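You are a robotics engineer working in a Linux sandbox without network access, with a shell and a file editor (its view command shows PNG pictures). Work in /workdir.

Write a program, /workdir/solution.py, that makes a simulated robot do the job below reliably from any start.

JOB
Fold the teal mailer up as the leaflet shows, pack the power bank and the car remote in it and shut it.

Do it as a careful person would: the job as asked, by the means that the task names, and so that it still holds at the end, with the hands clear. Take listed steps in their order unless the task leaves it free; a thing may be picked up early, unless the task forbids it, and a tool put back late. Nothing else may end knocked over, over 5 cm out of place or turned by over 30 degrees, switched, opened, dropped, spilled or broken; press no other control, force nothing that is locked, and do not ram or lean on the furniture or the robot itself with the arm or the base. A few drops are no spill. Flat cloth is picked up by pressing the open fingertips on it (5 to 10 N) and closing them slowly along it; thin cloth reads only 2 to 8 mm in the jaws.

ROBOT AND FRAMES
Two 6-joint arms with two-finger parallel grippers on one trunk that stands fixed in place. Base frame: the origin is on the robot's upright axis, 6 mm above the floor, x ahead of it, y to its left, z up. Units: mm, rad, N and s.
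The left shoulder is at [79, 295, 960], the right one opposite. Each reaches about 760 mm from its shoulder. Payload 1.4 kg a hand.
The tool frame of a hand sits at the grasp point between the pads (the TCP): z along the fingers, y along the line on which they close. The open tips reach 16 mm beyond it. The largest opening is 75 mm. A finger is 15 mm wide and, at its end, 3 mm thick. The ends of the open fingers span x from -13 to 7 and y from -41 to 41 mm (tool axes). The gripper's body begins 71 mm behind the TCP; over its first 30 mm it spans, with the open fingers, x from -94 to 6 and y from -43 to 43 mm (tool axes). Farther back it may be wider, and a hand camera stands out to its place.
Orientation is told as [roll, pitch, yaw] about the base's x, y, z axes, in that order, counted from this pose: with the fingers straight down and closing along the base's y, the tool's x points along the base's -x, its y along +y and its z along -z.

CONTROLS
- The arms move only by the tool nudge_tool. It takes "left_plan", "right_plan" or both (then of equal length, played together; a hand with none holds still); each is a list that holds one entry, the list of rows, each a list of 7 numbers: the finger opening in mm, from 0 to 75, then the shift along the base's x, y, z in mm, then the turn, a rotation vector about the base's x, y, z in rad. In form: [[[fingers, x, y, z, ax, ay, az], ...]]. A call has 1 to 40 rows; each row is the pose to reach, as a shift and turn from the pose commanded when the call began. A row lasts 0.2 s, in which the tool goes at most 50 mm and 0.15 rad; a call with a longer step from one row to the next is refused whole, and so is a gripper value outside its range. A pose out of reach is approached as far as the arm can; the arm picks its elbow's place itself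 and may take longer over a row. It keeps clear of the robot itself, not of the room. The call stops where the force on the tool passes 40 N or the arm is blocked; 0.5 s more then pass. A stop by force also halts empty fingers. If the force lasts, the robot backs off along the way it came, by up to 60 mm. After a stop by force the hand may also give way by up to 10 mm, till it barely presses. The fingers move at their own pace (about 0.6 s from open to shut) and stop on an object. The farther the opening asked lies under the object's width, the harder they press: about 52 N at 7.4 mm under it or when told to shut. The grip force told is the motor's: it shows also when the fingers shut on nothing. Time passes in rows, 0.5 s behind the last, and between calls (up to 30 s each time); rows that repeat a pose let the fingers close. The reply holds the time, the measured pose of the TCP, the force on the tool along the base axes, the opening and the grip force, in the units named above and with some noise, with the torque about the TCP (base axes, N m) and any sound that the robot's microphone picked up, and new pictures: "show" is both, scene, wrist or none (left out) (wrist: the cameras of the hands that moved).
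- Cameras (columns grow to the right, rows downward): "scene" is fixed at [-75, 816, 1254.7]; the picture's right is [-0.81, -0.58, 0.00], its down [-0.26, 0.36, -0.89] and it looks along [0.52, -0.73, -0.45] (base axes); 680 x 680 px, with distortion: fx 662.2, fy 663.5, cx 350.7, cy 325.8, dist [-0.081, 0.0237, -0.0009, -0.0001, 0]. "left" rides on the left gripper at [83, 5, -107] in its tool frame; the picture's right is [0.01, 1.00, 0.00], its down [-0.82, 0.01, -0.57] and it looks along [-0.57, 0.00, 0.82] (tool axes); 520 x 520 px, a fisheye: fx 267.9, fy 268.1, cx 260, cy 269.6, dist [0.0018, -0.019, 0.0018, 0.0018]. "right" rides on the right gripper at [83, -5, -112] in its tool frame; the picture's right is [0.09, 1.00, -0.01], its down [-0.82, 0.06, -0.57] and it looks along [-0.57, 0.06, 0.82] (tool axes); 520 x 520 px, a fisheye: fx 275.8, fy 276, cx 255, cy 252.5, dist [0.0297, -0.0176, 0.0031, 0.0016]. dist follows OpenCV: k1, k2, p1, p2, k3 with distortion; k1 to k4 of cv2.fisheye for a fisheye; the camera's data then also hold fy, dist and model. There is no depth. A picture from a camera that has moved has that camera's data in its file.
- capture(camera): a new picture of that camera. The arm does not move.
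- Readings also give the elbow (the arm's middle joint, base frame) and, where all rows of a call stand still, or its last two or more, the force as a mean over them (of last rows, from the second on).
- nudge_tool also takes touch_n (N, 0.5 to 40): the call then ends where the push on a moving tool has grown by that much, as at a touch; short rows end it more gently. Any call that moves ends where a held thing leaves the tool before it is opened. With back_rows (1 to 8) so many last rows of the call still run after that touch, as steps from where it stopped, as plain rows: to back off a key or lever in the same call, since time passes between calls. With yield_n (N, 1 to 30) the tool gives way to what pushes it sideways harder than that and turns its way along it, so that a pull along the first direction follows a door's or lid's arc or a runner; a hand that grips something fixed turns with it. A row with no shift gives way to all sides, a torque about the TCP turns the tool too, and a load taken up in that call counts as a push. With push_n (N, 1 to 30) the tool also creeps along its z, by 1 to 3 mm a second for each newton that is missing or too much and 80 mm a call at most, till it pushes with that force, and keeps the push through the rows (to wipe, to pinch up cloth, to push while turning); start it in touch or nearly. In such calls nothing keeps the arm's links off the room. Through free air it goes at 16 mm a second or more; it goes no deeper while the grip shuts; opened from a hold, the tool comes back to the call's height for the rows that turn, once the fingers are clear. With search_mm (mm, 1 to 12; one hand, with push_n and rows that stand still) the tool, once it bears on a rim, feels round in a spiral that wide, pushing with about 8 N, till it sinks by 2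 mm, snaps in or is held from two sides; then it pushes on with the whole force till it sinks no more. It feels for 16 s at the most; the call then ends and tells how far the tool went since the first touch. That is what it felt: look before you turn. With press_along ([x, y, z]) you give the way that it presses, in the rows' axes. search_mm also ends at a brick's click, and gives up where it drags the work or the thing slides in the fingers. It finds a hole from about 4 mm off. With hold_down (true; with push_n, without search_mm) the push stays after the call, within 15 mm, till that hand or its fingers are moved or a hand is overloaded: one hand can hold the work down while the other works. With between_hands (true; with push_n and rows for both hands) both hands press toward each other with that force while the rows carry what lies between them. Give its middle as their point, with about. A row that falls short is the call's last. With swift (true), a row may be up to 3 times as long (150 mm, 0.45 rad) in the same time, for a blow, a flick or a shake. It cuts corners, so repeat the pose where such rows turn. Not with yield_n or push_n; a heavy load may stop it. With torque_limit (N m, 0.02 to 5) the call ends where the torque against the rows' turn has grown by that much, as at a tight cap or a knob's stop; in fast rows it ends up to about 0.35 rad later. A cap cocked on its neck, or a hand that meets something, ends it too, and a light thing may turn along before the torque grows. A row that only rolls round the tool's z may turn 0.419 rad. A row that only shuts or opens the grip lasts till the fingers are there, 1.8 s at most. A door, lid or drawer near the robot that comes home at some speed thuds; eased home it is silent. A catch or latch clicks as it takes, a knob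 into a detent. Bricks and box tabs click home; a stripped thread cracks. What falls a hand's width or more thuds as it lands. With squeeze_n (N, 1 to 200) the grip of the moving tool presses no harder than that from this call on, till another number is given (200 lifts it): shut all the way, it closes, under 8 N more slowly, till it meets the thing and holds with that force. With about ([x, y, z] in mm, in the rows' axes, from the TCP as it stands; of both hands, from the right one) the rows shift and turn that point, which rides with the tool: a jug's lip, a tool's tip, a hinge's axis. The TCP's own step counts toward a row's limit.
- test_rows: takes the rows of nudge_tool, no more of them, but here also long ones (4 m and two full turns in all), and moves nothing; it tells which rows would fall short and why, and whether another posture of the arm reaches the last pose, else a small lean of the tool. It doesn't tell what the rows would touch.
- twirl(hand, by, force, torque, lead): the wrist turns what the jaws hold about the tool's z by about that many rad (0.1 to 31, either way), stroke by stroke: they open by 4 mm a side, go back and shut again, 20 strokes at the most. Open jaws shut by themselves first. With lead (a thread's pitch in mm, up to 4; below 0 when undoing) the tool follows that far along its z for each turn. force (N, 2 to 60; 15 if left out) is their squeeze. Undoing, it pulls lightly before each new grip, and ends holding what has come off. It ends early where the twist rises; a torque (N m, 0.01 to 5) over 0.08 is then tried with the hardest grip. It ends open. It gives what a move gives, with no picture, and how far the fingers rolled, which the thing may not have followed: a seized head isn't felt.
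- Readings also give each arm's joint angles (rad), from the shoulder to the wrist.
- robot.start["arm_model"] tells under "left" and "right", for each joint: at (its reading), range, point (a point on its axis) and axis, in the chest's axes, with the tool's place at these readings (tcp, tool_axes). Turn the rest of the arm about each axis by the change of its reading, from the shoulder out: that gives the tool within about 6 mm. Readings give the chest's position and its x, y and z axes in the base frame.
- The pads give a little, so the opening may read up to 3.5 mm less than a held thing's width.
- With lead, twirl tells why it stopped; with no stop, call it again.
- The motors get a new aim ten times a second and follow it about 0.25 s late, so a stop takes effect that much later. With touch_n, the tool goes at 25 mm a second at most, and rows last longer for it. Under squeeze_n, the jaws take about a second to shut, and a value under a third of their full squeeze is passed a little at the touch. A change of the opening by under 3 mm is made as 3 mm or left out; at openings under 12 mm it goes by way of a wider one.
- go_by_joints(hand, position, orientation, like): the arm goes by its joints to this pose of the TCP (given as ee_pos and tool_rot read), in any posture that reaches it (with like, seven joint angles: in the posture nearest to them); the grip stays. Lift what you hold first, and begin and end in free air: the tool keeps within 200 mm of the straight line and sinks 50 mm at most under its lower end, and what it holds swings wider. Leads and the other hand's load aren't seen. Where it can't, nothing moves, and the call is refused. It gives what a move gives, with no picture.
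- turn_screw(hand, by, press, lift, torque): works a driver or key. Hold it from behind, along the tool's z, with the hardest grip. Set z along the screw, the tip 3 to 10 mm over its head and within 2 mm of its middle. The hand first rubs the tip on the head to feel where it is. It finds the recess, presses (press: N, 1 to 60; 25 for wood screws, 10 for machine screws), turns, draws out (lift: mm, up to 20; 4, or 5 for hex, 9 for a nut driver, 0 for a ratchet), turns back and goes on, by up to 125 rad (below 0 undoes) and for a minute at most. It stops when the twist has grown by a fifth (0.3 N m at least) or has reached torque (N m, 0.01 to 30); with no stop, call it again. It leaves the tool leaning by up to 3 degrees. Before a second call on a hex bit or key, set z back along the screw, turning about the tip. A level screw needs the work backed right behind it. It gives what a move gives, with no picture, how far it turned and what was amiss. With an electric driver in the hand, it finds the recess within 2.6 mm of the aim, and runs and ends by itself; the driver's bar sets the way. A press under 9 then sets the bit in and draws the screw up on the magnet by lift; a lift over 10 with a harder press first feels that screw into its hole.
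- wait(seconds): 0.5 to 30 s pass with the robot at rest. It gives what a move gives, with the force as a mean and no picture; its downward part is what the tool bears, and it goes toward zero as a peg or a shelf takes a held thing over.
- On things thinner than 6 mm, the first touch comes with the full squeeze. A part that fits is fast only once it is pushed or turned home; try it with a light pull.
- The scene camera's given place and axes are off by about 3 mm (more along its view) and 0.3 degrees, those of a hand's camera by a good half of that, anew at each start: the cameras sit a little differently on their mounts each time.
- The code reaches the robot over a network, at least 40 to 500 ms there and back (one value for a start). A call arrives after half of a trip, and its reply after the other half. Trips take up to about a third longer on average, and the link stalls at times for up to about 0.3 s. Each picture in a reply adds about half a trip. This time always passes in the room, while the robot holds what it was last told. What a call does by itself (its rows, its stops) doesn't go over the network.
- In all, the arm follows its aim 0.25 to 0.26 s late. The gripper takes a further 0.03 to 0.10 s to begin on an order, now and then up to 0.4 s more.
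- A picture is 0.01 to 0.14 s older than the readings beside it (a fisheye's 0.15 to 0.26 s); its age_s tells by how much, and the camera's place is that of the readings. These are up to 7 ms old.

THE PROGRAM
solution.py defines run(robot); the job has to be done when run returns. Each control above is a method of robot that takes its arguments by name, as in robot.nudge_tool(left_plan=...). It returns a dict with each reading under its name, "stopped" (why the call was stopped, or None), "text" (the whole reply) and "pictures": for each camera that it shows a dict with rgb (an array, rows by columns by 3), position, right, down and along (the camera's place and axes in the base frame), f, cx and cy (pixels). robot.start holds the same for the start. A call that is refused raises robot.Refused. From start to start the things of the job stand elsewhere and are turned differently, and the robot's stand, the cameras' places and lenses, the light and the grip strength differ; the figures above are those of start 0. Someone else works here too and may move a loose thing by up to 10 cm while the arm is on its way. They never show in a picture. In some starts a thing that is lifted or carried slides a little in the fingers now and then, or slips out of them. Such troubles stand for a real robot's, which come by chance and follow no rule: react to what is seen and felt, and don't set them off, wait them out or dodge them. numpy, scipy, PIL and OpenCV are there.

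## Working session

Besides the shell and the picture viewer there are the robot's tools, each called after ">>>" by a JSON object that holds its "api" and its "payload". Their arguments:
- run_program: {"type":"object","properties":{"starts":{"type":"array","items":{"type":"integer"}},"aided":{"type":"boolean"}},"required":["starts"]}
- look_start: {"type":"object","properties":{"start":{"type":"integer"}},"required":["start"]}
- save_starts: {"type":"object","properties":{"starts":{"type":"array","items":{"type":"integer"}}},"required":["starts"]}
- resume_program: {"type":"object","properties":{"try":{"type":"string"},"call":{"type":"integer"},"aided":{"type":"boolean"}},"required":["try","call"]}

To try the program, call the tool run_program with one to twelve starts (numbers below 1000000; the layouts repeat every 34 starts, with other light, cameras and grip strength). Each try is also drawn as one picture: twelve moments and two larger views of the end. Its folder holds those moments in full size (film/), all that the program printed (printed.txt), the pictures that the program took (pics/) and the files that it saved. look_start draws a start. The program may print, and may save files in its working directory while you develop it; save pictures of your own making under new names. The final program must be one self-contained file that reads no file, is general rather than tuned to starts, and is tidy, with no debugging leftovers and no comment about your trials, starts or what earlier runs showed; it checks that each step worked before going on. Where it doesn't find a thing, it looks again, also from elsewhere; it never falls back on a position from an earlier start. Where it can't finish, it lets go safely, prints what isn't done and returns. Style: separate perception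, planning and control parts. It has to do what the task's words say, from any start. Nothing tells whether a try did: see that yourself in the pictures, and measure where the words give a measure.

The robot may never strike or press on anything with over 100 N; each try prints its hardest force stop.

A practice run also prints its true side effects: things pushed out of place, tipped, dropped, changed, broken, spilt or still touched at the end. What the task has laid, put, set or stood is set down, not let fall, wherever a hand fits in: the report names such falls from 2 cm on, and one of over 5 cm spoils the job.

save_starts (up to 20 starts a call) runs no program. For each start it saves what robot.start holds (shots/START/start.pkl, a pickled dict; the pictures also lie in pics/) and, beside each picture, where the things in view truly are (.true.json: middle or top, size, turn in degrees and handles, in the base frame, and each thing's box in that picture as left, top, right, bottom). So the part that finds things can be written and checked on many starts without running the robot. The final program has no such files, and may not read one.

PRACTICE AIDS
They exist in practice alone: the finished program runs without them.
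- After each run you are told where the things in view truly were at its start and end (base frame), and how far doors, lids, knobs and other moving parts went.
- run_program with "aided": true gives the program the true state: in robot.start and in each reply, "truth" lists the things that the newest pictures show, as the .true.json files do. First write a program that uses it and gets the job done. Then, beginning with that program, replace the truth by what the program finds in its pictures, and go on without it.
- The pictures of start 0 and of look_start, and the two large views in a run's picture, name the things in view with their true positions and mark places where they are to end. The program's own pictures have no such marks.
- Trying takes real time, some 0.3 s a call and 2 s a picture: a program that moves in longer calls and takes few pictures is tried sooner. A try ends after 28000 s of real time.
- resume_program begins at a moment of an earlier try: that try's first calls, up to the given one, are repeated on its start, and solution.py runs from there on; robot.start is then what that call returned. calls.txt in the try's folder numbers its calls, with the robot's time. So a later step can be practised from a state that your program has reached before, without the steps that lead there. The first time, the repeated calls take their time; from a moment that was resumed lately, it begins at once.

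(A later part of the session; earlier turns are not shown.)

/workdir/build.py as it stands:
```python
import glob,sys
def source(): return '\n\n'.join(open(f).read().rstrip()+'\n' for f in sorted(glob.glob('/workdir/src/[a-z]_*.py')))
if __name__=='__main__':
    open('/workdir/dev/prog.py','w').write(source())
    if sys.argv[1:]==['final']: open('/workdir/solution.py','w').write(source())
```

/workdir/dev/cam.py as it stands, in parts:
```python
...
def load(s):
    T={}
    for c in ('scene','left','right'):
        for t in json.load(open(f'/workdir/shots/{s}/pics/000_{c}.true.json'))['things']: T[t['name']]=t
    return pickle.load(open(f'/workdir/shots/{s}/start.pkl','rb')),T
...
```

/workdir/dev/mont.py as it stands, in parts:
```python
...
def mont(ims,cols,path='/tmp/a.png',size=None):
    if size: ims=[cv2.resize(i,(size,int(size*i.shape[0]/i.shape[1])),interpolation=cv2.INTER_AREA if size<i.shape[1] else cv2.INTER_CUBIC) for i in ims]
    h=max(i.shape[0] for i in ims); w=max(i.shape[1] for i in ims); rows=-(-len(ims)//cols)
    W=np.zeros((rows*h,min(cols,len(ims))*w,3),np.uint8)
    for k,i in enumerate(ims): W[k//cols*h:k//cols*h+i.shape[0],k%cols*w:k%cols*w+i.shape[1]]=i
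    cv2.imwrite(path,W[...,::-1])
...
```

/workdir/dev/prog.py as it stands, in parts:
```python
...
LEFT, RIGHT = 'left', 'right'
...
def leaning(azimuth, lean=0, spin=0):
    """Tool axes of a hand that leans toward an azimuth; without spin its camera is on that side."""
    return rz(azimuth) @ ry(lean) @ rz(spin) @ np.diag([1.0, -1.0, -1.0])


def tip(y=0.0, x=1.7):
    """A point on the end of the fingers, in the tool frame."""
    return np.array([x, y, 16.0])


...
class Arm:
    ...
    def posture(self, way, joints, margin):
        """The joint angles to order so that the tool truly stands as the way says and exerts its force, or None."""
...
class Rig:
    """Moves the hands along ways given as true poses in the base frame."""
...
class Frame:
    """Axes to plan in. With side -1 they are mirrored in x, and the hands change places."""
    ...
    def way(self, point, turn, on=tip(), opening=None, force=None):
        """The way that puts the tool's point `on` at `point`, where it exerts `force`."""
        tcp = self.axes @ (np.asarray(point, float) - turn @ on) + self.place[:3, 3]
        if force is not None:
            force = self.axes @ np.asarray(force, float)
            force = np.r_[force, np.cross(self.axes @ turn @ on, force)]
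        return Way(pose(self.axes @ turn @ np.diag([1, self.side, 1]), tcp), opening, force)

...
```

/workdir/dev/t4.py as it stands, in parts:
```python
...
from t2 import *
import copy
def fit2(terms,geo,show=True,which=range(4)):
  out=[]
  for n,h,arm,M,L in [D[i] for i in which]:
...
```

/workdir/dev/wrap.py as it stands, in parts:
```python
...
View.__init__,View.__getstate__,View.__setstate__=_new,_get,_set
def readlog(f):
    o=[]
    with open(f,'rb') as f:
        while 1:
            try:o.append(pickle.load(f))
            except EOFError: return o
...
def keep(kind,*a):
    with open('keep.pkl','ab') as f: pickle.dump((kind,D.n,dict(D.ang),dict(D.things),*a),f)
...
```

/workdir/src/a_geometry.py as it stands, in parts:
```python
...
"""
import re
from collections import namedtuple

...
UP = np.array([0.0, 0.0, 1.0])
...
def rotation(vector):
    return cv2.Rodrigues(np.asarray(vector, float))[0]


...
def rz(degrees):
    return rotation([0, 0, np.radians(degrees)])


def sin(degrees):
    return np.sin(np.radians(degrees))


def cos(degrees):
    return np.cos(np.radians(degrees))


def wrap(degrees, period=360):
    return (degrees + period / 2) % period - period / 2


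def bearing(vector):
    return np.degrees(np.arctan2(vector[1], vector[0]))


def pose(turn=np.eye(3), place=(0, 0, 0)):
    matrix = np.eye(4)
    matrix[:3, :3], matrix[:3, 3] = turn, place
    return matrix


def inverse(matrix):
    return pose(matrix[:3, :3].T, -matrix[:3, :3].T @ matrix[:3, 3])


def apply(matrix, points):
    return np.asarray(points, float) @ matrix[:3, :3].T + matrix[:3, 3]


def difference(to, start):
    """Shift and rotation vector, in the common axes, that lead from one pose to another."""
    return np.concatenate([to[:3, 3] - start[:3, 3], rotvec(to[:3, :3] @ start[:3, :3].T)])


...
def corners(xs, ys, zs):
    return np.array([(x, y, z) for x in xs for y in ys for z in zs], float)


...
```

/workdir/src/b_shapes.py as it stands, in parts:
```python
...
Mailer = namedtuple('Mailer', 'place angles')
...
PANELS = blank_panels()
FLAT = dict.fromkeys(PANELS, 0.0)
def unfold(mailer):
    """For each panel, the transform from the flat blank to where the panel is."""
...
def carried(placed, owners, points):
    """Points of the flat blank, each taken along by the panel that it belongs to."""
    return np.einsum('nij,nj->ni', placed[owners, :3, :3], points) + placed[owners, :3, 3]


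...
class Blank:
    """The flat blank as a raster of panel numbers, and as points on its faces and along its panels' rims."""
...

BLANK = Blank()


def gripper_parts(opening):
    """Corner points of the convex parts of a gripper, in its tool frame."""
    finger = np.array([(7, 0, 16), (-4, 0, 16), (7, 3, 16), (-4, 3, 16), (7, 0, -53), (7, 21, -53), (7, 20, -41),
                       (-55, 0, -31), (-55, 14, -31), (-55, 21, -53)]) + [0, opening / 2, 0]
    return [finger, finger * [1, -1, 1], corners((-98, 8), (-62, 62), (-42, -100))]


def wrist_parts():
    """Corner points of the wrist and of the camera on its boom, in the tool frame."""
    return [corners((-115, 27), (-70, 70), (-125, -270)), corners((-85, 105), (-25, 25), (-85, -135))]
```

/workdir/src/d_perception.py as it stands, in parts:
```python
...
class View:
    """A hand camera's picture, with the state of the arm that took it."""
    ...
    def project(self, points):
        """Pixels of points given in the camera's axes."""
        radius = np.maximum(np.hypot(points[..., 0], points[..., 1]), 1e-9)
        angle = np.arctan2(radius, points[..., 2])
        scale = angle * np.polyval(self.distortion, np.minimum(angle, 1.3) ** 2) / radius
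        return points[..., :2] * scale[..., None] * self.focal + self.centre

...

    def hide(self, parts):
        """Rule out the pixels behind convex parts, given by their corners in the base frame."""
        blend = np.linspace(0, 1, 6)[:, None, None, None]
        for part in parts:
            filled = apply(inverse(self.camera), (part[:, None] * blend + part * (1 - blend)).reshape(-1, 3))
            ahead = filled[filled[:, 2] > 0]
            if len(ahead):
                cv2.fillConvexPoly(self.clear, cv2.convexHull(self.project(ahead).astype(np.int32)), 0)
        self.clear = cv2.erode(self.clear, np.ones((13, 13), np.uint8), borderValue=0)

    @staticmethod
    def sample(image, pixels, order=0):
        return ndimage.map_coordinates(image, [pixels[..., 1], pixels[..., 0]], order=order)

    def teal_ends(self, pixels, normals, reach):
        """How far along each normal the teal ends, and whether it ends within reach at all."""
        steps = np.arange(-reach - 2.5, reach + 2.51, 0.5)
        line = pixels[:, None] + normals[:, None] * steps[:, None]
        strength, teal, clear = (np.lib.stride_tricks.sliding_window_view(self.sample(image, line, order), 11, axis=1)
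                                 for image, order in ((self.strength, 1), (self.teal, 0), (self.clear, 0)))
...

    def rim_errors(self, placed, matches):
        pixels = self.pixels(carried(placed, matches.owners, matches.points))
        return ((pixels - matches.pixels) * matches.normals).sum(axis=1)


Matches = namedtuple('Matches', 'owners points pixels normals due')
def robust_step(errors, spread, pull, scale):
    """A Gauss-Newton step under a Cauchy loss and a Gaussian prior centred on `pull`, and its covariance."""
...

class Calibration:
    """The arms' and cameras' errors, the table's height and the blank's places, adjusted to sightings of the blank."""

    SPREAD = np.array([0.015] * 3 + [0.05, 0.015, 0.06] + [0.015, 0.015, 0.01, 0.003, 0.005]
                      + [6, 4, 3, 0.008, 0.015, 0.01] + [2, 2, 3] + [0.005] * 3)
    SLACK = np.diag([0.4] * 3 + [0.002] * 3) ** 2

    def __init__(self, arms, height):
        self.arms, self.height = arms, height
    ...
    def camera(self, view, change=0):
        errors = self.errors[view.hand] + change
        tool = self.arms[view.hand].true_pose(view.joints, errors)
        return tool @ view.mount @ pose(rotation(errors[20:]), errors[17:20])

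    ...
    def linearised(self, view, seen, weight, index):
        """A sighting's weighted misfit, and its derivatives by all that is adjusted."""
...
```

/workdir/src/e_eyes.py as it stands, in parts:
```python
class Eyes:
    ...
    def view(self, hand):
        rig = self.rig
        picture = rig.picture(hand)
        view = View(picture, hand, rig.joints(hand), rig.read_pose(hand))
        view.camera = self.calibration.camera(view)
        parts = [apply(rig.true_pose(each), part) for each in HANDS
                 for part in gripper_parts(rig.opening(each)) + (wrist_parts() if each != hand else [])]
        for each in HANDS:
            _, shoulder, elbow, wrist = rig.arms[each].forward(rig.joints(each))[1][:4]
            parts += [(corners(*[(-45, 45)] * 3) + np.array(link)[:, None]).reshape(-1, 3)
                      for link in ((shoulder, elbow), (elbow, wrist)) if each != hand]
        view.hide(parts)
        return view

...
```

View /tmp/a.png

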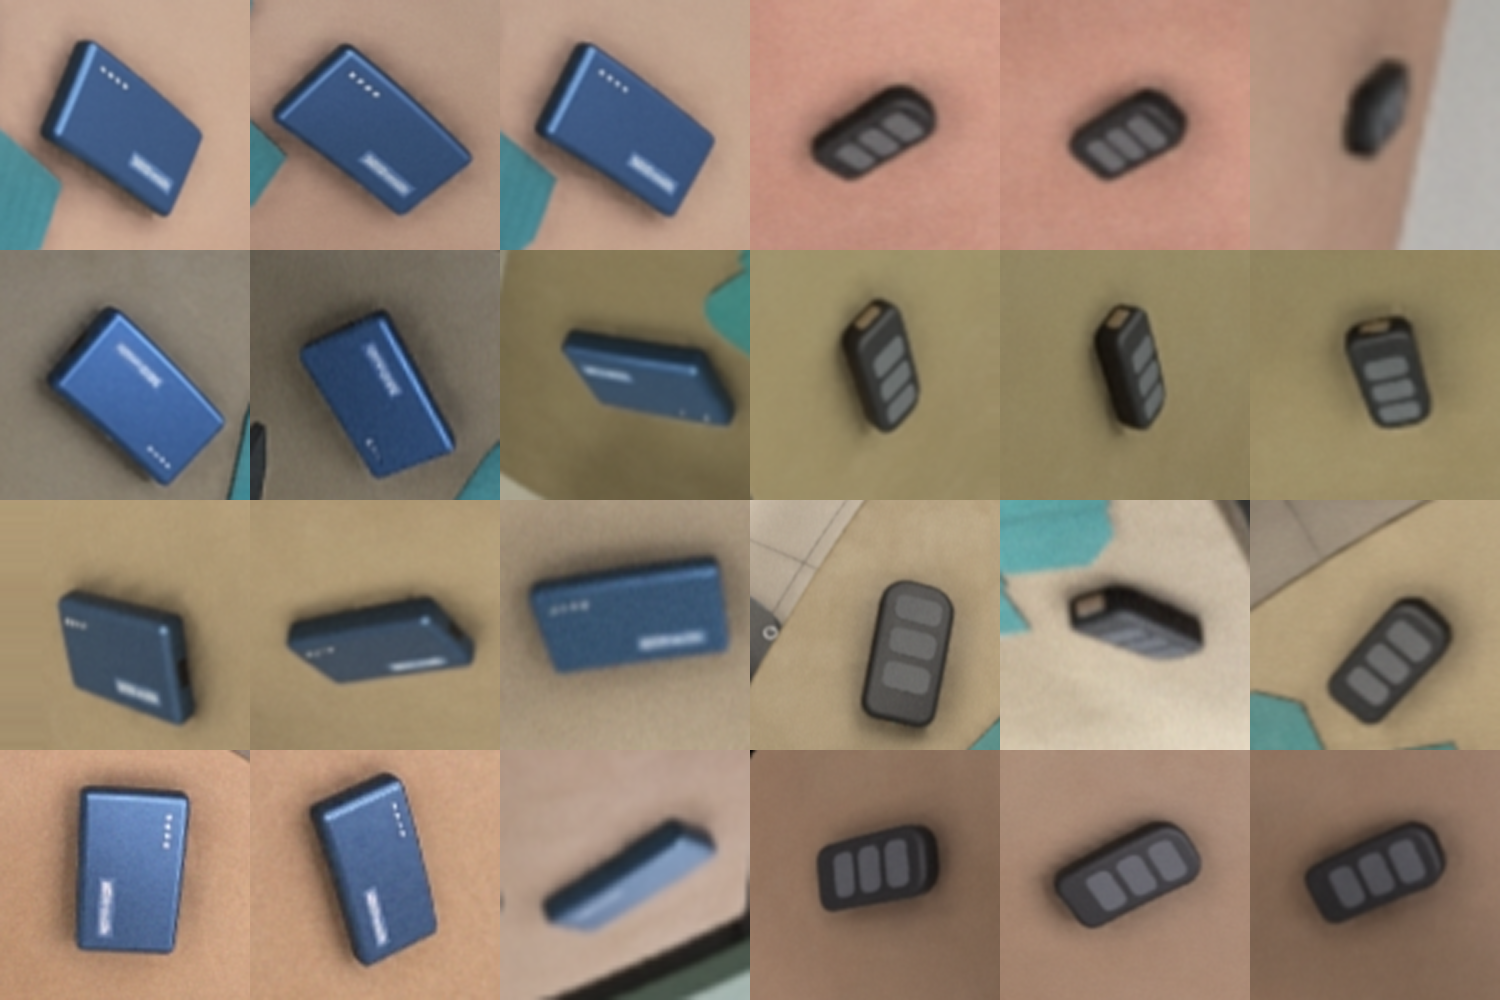

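```bash
cd /workdir && python3 - <<'EOF'
p='src/b_shapes.py'; s=open(p).read()
s=s.replace('''BLANK = Blank()

''','''BLANK = Blank()

BANK, REMOTE = 'power bank', 'car remote'
USUAL_SIZES = {BANK: np.array([92, 54, 16.0]), REMOTE: np.array([72, 36, 16.0])}
CORNER_RADII = {BANK: 4, REMOTE: 9}

# An item's frame has its origin in the item's middle and x along its length.
Item = namedtuple('Item', 'name place size')


def item_hull(item):
    """Points of an item's rounded surface, as shares of its size."""
    half, radius = item.size / 2, CORNER_RADII[item.name]
    octant = np.array([half - [radius, radius, drop] + (radius - inset) * np.array([cos(angle), sin(angle), 0])
                       for angle in (0, 30, 60, 90) for inset, drop in ((0, 3), (0.9, 0.9), (3, 0))])
    return (octant[:, None] * corners(*[(-1, 1)] * 3)).reshape(-1, 3) / item.size


def mailer_parts(mailer):
    return [apply(placed, panel.outline) for placed, panel in zip(unfold(mailer), PANELS.values())]

''')
open(p,'w').write(s)
p='src/a_geometry.py'; s=open(p).read()
s=s.replace("import re\n","import copy\nimport re\n")
open(p,'w').write(s)
p='src/d_perception.py'; s=open(p).read()
s=s.replace('''    @staticmethod
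    def sample(''','''    def without(self, mailer):
        view = copy.copy(self)
        view.clear = np.ones_like(self.clear)
        view.hide(mailer_parts(mailer), 2)
        view.clear &= self.clear
        return view

    @staticmethod
    def sample(''')
s=s.replace('def hide(self, parts):','def hide(self, parts, margin):').replace('np.ones((13, 13), np.uint8), borderValue=0)','None, iterations=margin, borderValue=0)')
s=s.replace('''    def rim_errors(self, placed, matches):
        pixels = self.pixels(carried(placed, matches.owners, matches.points))
''','''    def match_outline(self, item, reach):
        """Pair points of an item's outline with where, coming from outside, the background's colour ends."""
        placed, hull = inverse(self.camera) @ item.place @ np.diag([*item.size, 1]), item_hull(item)
        seen = apply(placed, hull)
        ring = hull[cv2.convexHull((seen[:, :2] / np.maximum(seen[:, 2:], 1)).astype(np.float32), returnPoints=False)[:, 0]]
        sides = np.roll(ring, -1, axis=0) - ring
        lengths = np.linalg.norm(sides * item.size, axis=1)
        stations = np.interp(np.arange(0, lengths.sum(), 4), np.r_[0, np.cumsum(lengths)], range(len(ring) + 1))
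        points = ring[stations.astype(int)] + sides[stations.astype(int)] * (stations % 1)[:, None]
        pixels = self.project(apply(placed, points))
        tangents = self.project(apply(placed, points + 0.01 * sides[stations.astype(int)])) - pixels
        normals = tangents[:, ::-1] * [1, -1] / (np.linalg.norm(tangents, axis=1, keepdims=True) + 1e-12)
        steps = np.arange(reach + 2, -reach - 2.01, -0.25)
        line = pixels[:, None] + normals[:, None] * steps[:, None]
        colours = np.stack([self.sample(channel, line, 1) for channel in np.moveaxis(self.rgb, 2, 0)], -1)
        change = np.maximum.accumulate(np.linalg.norm(colours - colours[:, :1], axis=2), axis=1)
        offsets = steps[3:-3][(change[:, 6:] - change[:, :-6]).argmax(axis=1)]
        due = self.sample(self.clear, line).all(axis=1)
        found = due & (change[:, -1] > 0.2 * np.linalg.norm(colours[:, 0], axis=1))
        ends = pixels + normals * offsets[:, None]
        return Matches(np.zeros(found.sum(), int), points[found], ends[found], normals[found], due.sum())

    def rim_errors(self, placed, matches):
        pixels = self.pixels(carried(placed, matches.owners, matches.points))
''')
s=s.replace('''class Calibration:''','''def fit_item(views, expected, spread, reaches):
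    """Fit an item's place and size to the pictures; gives it with the share of its outline that was found."""
    def changed(step):
        return Item(item.name, item.place @ pose(rotation(step[3:6]), step[:3]), item.size * [1 + step[6], 1 + step[6], 1])

    def errors(step):
        _, place, size = changed(step)
        return np.concatenate([view.rim_errors((place * [*size, 1])[None], found) for view, found in zip(views, matches)])

    item = expected
    for reach in reaches:
        matches = [view.match_outline(item, reach) for view in views]
        pull = [*difference(inverse(item.place) @ expected.place, np.eye(4)), expected.size[0] / item.size[0] - 1]
        item = changed(robust_step(errors, np.array(spread, float), np.array(pull), 0.25 * reach)[0])
    return item, (np.abs(errors(np.zeros(7))) < 1.8).sum() / max(35, sum(some.due for some in matches))


class Ground:
    """What the pictures together show at one height, as a map seen from above."""

    CELL = 4
    PLACES = np.stack(np.meshgrid(np.arange(60, 900, CELL), np.arange(-740, 741, CELL), [0], indexing='ij'), -1)[:, :, 0]

    def __init__(self, views, height):
        self.places, layers = self.PLACES + UP * height, []
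        for view in views:
            pixels, rays = view.pixels(self.places).astype(np.float32), view.camera[:3, 3] - self.places
            colour = np.log(cv2.remap(view.rgb, pixels, None, cv2.INTER_LINEAR) + 8)
            colour[(view.sample(view.clear, pixels) == 0) | (rays[..., 2] < 0.4 * np.linalg.norm(rays, axis=2))] = np.nan
            layers.append(np.dstack([colour, np.linalg.norm(np.gradient(colour, axis=(0, 1)), axis=(0, 3))]))
        layers = np.sort(layers, axis=0)
        median = np.take_along_axis(layers, (np.isfinite(layers).sum(axis=0, keepdims=True) - 1) // 2, 0)[0]
        self.colour, self.roughness = median[..., :3], median[..., 3]

    @classmethod
    def depth(cls, mask):
        return ndimage.distance_transform_edt(np.pad(mask, 1))[1:-1, 1:-1] * cls.CELL

    def dark_spots(self):
        """Rough places of the small things that are much darker than what lies around them."""
        red = (np.nan_to_num(self.colour[..., 0], nan=np.nanmedian(self.colour[..., 0])) * 45).astype(np.uint8)
        dark = ndimage.binary_fill_holes(red < cv2.medianBlur(red, 41) - 0.4 * 45)
        labels, count = ndimage.label(ndimage.binary_opening(dark, iterations=2))
        for label in range(1, count + 1):
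            spot = self.places[labels == label]
            if 1000 < len(spot) * self.CELL ** 2 < 9000:
                yield pose(rz(bearing(np.linalg.eigh(np.cov(spot.T))[1][:, -1])), spot.mean(axis=0))

    def table(self, parts):
        """The table top that is bare, or covered only by the given convex parts; they lie mostly on it."""
        covered = np.zeros(self.roughness.shape, np.uint8)
        for part in parts:
            cells = (part - self.PLACES[0, 0])[:, 1::-1] / self.CELL
            cv2.fillConvexPoly(covered, cv2.convexHull(cells.round().astype(np.int32)), 1)
        away, hue, smooth = ndimage.distance_transform_edt(1 - covered) * self.CELL, np.diff(self.colour), self.roughness < 0.025
        plain = smooth & (np.linalg.norm(hue - np.median(hue[smooth & (away < 100)], axis=0), axis=2) < 0.13)
        labels, _ = ndimage.label(self.depth(ndimage.binary_fill_holes(plain)) > 20)
        shares = np.bincount(labels[(labels > 0) & (away < 100)], minlength=labels.max() + 1)
        bare = ndimage.distance_transform_edt(shares[labels] < 0.25 * shares.max()) * self.CELL <= 24
        hull = cv2.fillConvexPoly(np.zeros_like(covered), cv2.convexHull(cv2.findNonZero(bare.astype(np.uint8))), 1)
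        return ndimage.binary_fill_holes(bare | (away < 30) & (hull > 0))


class Calibration:''')
open(p,'w').write(s)
p='src/e_eyes.py'; s=open(p).read()
s=s.replace("view.hide(parts)","view.hide(parts, 6)")
open(p,'w').write(s)
p='dev/wrap.py'; s=open(p).read()
s=s.replace("def readlog","def _copy(v):\n    o=View.__new__(View); o.__dict__.update(v.__dict__); return o\nView.__copy__=_copy\ndef readlog")
open(p,'w').write(s)
EOF
python3 build.py; cat > dev/t11.py <<'EOF'
import sys; sys.path.insert(0,'/workdir/dev')
from wrap import *
from mont import mont
ims=[]
for n in sys.argv[1:]:
    if n.isdigit(): views,place,things=pickle.load(open('/tmp/sv%s.pkl'%n,'rb'))
    else:
        e=[e for e in readlog(n+'/keep.pkl') if e[0]=='survey'][0]; things=e[3]; views,place=e[4:]
    m=Mailer(place,FLAT); t0=time.time()
    vs=[v.without(m) for v in views]; h=place[2,3]-1.5
    G=Ground(vs,h+8); items=[]; fix=pose(rz(things['teal mailer']['yaw']),things['teal mailer']['centre'])@inverse(place)
    for p in G.dark_spots():
        near=sorted([v for v in vs if v.sample(v.clear,v.pixels(p[None,:3,3]))[0]],key=lambda v:np.linalg.norm(v.camera[:3,3]-p[:3,3]))[:4]
        for name in (BANK,REMOTE):
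            it,sh=fit_item(near,Item(name,p,USUAL_SIZES[name]),(10,10,.3,.002,.002,.3,.04),(10,8,6,4,3,3))
            if sh>.45: print(n,name,(fix@it.place)[:3,3],'%.0f'%bearing((fix@it.place)[:,0]),it.size,'%.2f'%sh,'|',things[name]['centre'],things[name]['yaw'],things[name]['size'])
            if sh>.75: items.append(it)
    G=Ground(vs,h); T=G.table(mailer_parts(m)+[apply(i.place,item_hull(i)*i.size) for i in items]); print('%.1f s'%(time.time()-t0))
    im=np.nan_to_num(np.exp(G.colour)-8).astype(np.uint8); im[T&~ndimage.binary_erosion(T)]=(255,255,0); ims.append(im[::-1,::-1])
mont(ims,3,size=500)
EOF
python3 dev/t11.py 28 1 19 22 30 31
```

```text
28 power bank [ 114.1 -659.4  752.5] -107 [101.   59.3  16. ] 0.46 | [457.0, 319.0, 752.0] 37.0 [88.0, 52.0, 15.0]
28 car remote [352.3 695.6 752.6] -169 [76.2 38.1 16. ] 0.56 | [655.0, -404.0, 753.0] 133.0 [73.0, 36.0, 16.0]
28 power bank [456.7 317.9 752.3] -143 [86.5 50.8 16. ] 0.91 | [457.0, 319.0, 752.0] 37.0 [88.0, 52.0, 15.0]
28 car remote [459.1 314.8 752.4] -142 [86.4 43.2 16. ] 0.65 | [655.0, -404.0, 753.0] 133.0 [73.0, 36.0, 16.0]
28 power bank [ 657.2 -407.9  752.5] 143 [71.2 41.8 16. ] 0.67 | [457.0, 319.0, 752.0] 37.0 [88.0, 52.0, 15.0]
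28 car remote [ 657.  -407.   752.5] 134 [69.9 34.9 16. ] 1.00 | [655.0, -404.0, 753.0] 133.0 [73.0, 36.0, 16.0]
2.3 s
1 power bank [ 341.1 -344.7  749.4] -149 [88.1 51.7 16. ] 0.84 | [342.0, -346.0, 750.0] -149.0 [90.0, 53.0, 16.0]
1 car remote [ 342.4 -346.6  749.7] -149 [89.1 44.5 16. ] 0.74 | [591.0, 182.0, 750.0] -10.0 [72.0, 36.0, 17.0]
1 power bank [594.  183.4 749.4] 169 [71.9 42.2 16. ] 0.63 | [342.0, -346.0, 750.0] -149.0 [90.0, 53.0, 16.0]
1 car remote [592.6 180.5 749.6] 169 [71.  35.5 16. ] 0.97 | [591.0, 182.0, 750.0] -10.0 [72.0, 36.0, 17.0]
1 car remote [835.3 510.7 749.5] -151 [69.3 34.7 16. ] 0.47 | [591.0, 182.0, 750.0] -10.0 [72.0, 36.0, 17.0]
1 power bank [ 824.5 -143.   749.5] -103 [87.6 51.4 16. ] 0.46 | [342.0, -346.0, 750.0] -149.0 [90.0, 53.0, 16.0]
1 power bank [ 851.7 -651.4  749.5] 103 [88.7 52.1 16. ] 0.48 | [342.0, -346.0, 750.0] -149.0 [90.0, 53.0, 16.0]
1 car remote [ 842.7 -647.7  749.5] 101 [75.2 37.6 16. ] 0.52 | [591.0, 182.0, 750.0] -10.0 [72.0, 36.0, 17.0]
2.5 s
19 car remote [273.1 292.6 752.4] 81 [66.3 33.2 16. ] 0.67 | [273.0, 292.0, 753.0] -99.0 [67.0, 33.0, 16.0]
19 power bank [ 559.1 -251.   752.4] 144 [94.1 55.2 16. ] 0.97 | [560.0, -249.0, 753.0] -36.0 [96.0, 56.0, 17.0]
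19 car remote [ 559.  -243.4  752.4] 145 [85.8 42.9 16. ] 0.63 | [273.0, 292.0, 753.0] -99.0 [67.0, 33.0, 16.0]
2.1 s
22 power bank [101.5 668.2 738.4] 131 [93.1 54.7 16. ] 0.54 | [547.0, -272.0, 738.0] 104.0 [92.0, 54.0, 15.0]
22 power bank [284.1 169.8 738.5] 111 [70.4 41.3 16. ] 0.49 | [547.0, -272.0, 738.0] 104.0 [92.0, 54.0, 15.0]
22 car remote [284.2 168.6 738.6] 119 [71.6 35.8 16. ] 0.94 | [282.0, 168.0, 739.0] 119.0 [73.0, 36.0, 16.0]
22 power bank [ 545.2 -272.5  738.3] -76 [88.  51.6 16. ] 0.95 | [547.0, -272.0, 738.0] 104.0 [92.0, 54.0, 15.0]
22 car remote [ 545.7 -276.   738.6] -76 [98.8 49.4 16. ] 0.90 | [282.0, 168.0, 739.0] 119.0 [73.0, 36.0, 16.0]
2.1 s
30 car remote [130.  692.1 743.5] 112 [75.2 37.6 16. ] 0.48 | [449.0, 328.0, 743.0] -91.0 [69.0, 34.0, 15.0]
30 power bank [ 410.  -263.6  743.5] -106 [93.  54.6 16. ] 0.96 | [409.0, -264.0, 743.0] -106.0 [95.0, 56.0, 16.0]
30 car remote [ 412.4 -257.   743.5] -93 [84.3 42.2 16. ] 0.46 | [449.0, 328.0, 743.0] -91.0 [69.0, 34.0, 15.0]
30 car remote [448.5 328.5 743.3] -92 [67.2 33.6 16. ] 1.00 | [449.0, 328.0, 743.0] -91.0 [69.0, 34.0, 15.0]
30 car remote [549.3 727.  743.4] -174 [73.8 36.9 16. ] 0.49 | [449.0, 328.0, 743.0] -91.0 [69.0, 34.0, 15.0]
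1.9 s
31 car remote [203.3 662.7 756.5] 96 [67.4 33.7 16. ] 0.46 | [407.0, -184.0, 757.0] 139.0 [73.0, 37.0, 16.0]
31 power bank [299.  537.1 756.5] -155 [87.3 51.2 16. ] 0.96 | [298.0, 537.0, 757.0] 26.0 [89.0, 52.0, 16.0]
31 car remote [298.7 537.5 756.5] -147 [86.7 43.3 16. ] 0.67 | [407.0, -184.0, 757.0] 139.0 [73.0, 37.0, 16.0]
31 power bank [ 407.7 -183.4  756.5] 139 [72.  42.3 16. ] 0.60 | [298.0, 537.0, 757.0] 26.0 [89.0, 52.0, 16.0]
31 car remote [ 405.8 -186.   756.7] 139 [71.5 35.7 16. ] 1.00 | [407.0, -184.0, 757.0] 139.0 [73.0, 37.0, 16.0]
1.8 s
```

View /tmp/a.png

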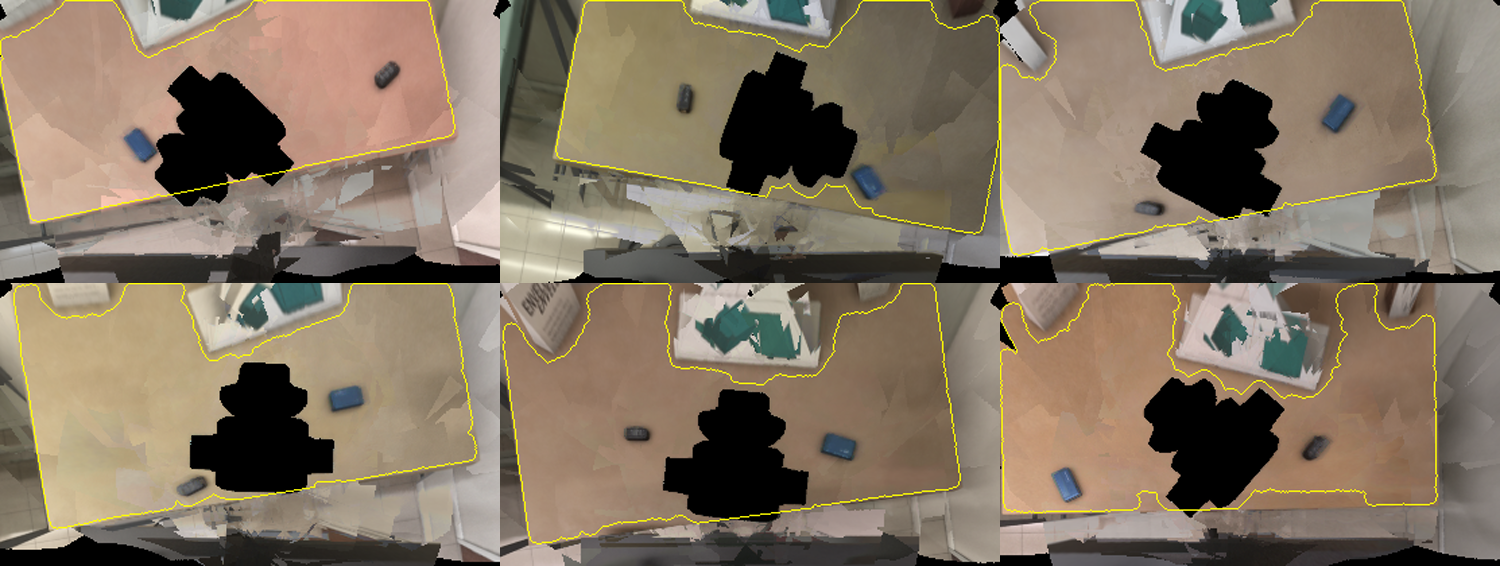

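```bash
cd /workdir && cat > /tmp/c.py <<'EOF'
import sys; sys.path.insert(0,'/workdir/dev')
from wrap import *
np.set_printoptions(precision=2)
class R: start=cam.load(27)[0]
g=Rig(R); a=g.arms[LEFT]; B=Frame(pose(place=[0,0,740]))
print(a.limits.T, apply(inverse(a.tool),a.points))
for p in ((330,88),(420,88),(520,60),(400,220),(400,-20)):
  az=bearing(a.points[0]-[*p,0])
  for lean,da in ((5,0),(10,0),(15,0),(20,0),(25,0),(25,135-az)):
    w=B.way([*p,0],leaning(az+da,lean),tip(0,7)); q=a.posture(w,np.array([0,.8,1.3,.8,1.57,0]),.02)
    if q is None: continue
    T,J=a.linearised(q); Jt=J[:3]+np.cross(J[3:].T,T[:3,:3]@tip(0,7)).T; Jt=rz(-az)@Jt; C=Jt/a.STIFFNESS@Jt.T
    print(p,lean,round(da),np.diag(C),C[2,:2]/np.diag(C)[:2])
EOF
python3 /tmp/c.py
```

```text
[[-2.58 -1.54  0.03 -1.54  0.03 -2.06]
 [ 3.02  2.06  3.05  1.54  3.11  2.06]] [[ 259.84  201.26   59.33]
 [ 243.04  189.92   18.54]
 [ 166.64  138.32 -228.87]
 [ -43.78   -0.22 -240.22]
 [ -76.98  -21.65 -166.3 ]
 [ -43.96    0.01 -130.92]]
(330, 88) 5 0 [5.39 2.93 0.38] [0.03 0.  ]
(330, 88) 10 0 [5.47 2.93 0.34] [-0.05  0.  ]
(330, 88) 15 0 [5.47 2.93 0.37] [-0.13  0.  ]
(330, 88) 20 0 [5.4  2.93 0.47] [-0.21  0.  ]
(330, 88) 25 0 [5.24 2.93 0.65] [-0.29  0.  ]
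(330, 88) 25 -7 [5.25 2.93 0.64] [-0.29  0.01]
(420, 88) 5 0 [5.31 3.07 0.54] [0.02 0.  ]
(420, 88) 10 0 [5.39 3.07 0.5 ] [-0.06  0.  ]
(420, 88) 15 0 [5.4  3.07 0.54] [-0.14  0.  ]
(420, 88) 20 0 [5.33 3.07 0.64] [-0.22  0.  ]
(420, 88) 25 0 [5.19 3.07 0.82] [-0.31  0.  ]
(420, 88) 25 -15 [5.21 3.06 0.8 ] [-0.3   0.02]
(520, 60) 10 0 [5.21 3.31 0.77] [-0.07  0.  ]
(520, 60) 15 0 [5.25 3.31 0.81] [-0.15  0.  ]
(520, 60) 20 0 [5.2  3.31 0.92] [-0.24  0.  ]
(520, 60) 25 0 [5.07 3.31 1.1 ] [-0.33  0.  ]
(520, 60) 25 -17 [5.11 3.29 1.08] [-0.32  0.03]
(400, 220) 5 0 [5.39 2.94 0.39] [0.03 0.  ]
(400, 220) 10 0 [5.47 2.94 0.35] [-0.05  0.  ]
(400, 220) 15 0 [5.47 2.94 0.38] [-0.13  0.  ]
(400, 220) 20 0 [5.39 2.94 0.49] [-0.21  0.  ]
(400, 220) 25 0 [5.24 2.94 0.66] [-0.3  0. ]
(400, 220) 25 -32 [5.37 2.91 0.59] [-0.25  0.05]
(400, -20) 5 0 [5.22 3.18 0.67] [0.02 0.  ]
(400, -20) 10 0 [5.32 3.18 0.63] [-0.06  0.  ]
(400, -20) 15 0 [5.34 3.18 0.66] [-0.15  0.  ]
(400, -20) 20 0 [5.28 3.18 0.77] [-0.23  0.  ]
(400, -20) 25 0 [5.14 3.18 0.95] [-0.32  0.  ]
(400, -20) 25 -2 [5.14 3.18 0.95] [-0.32  0.  ]
```

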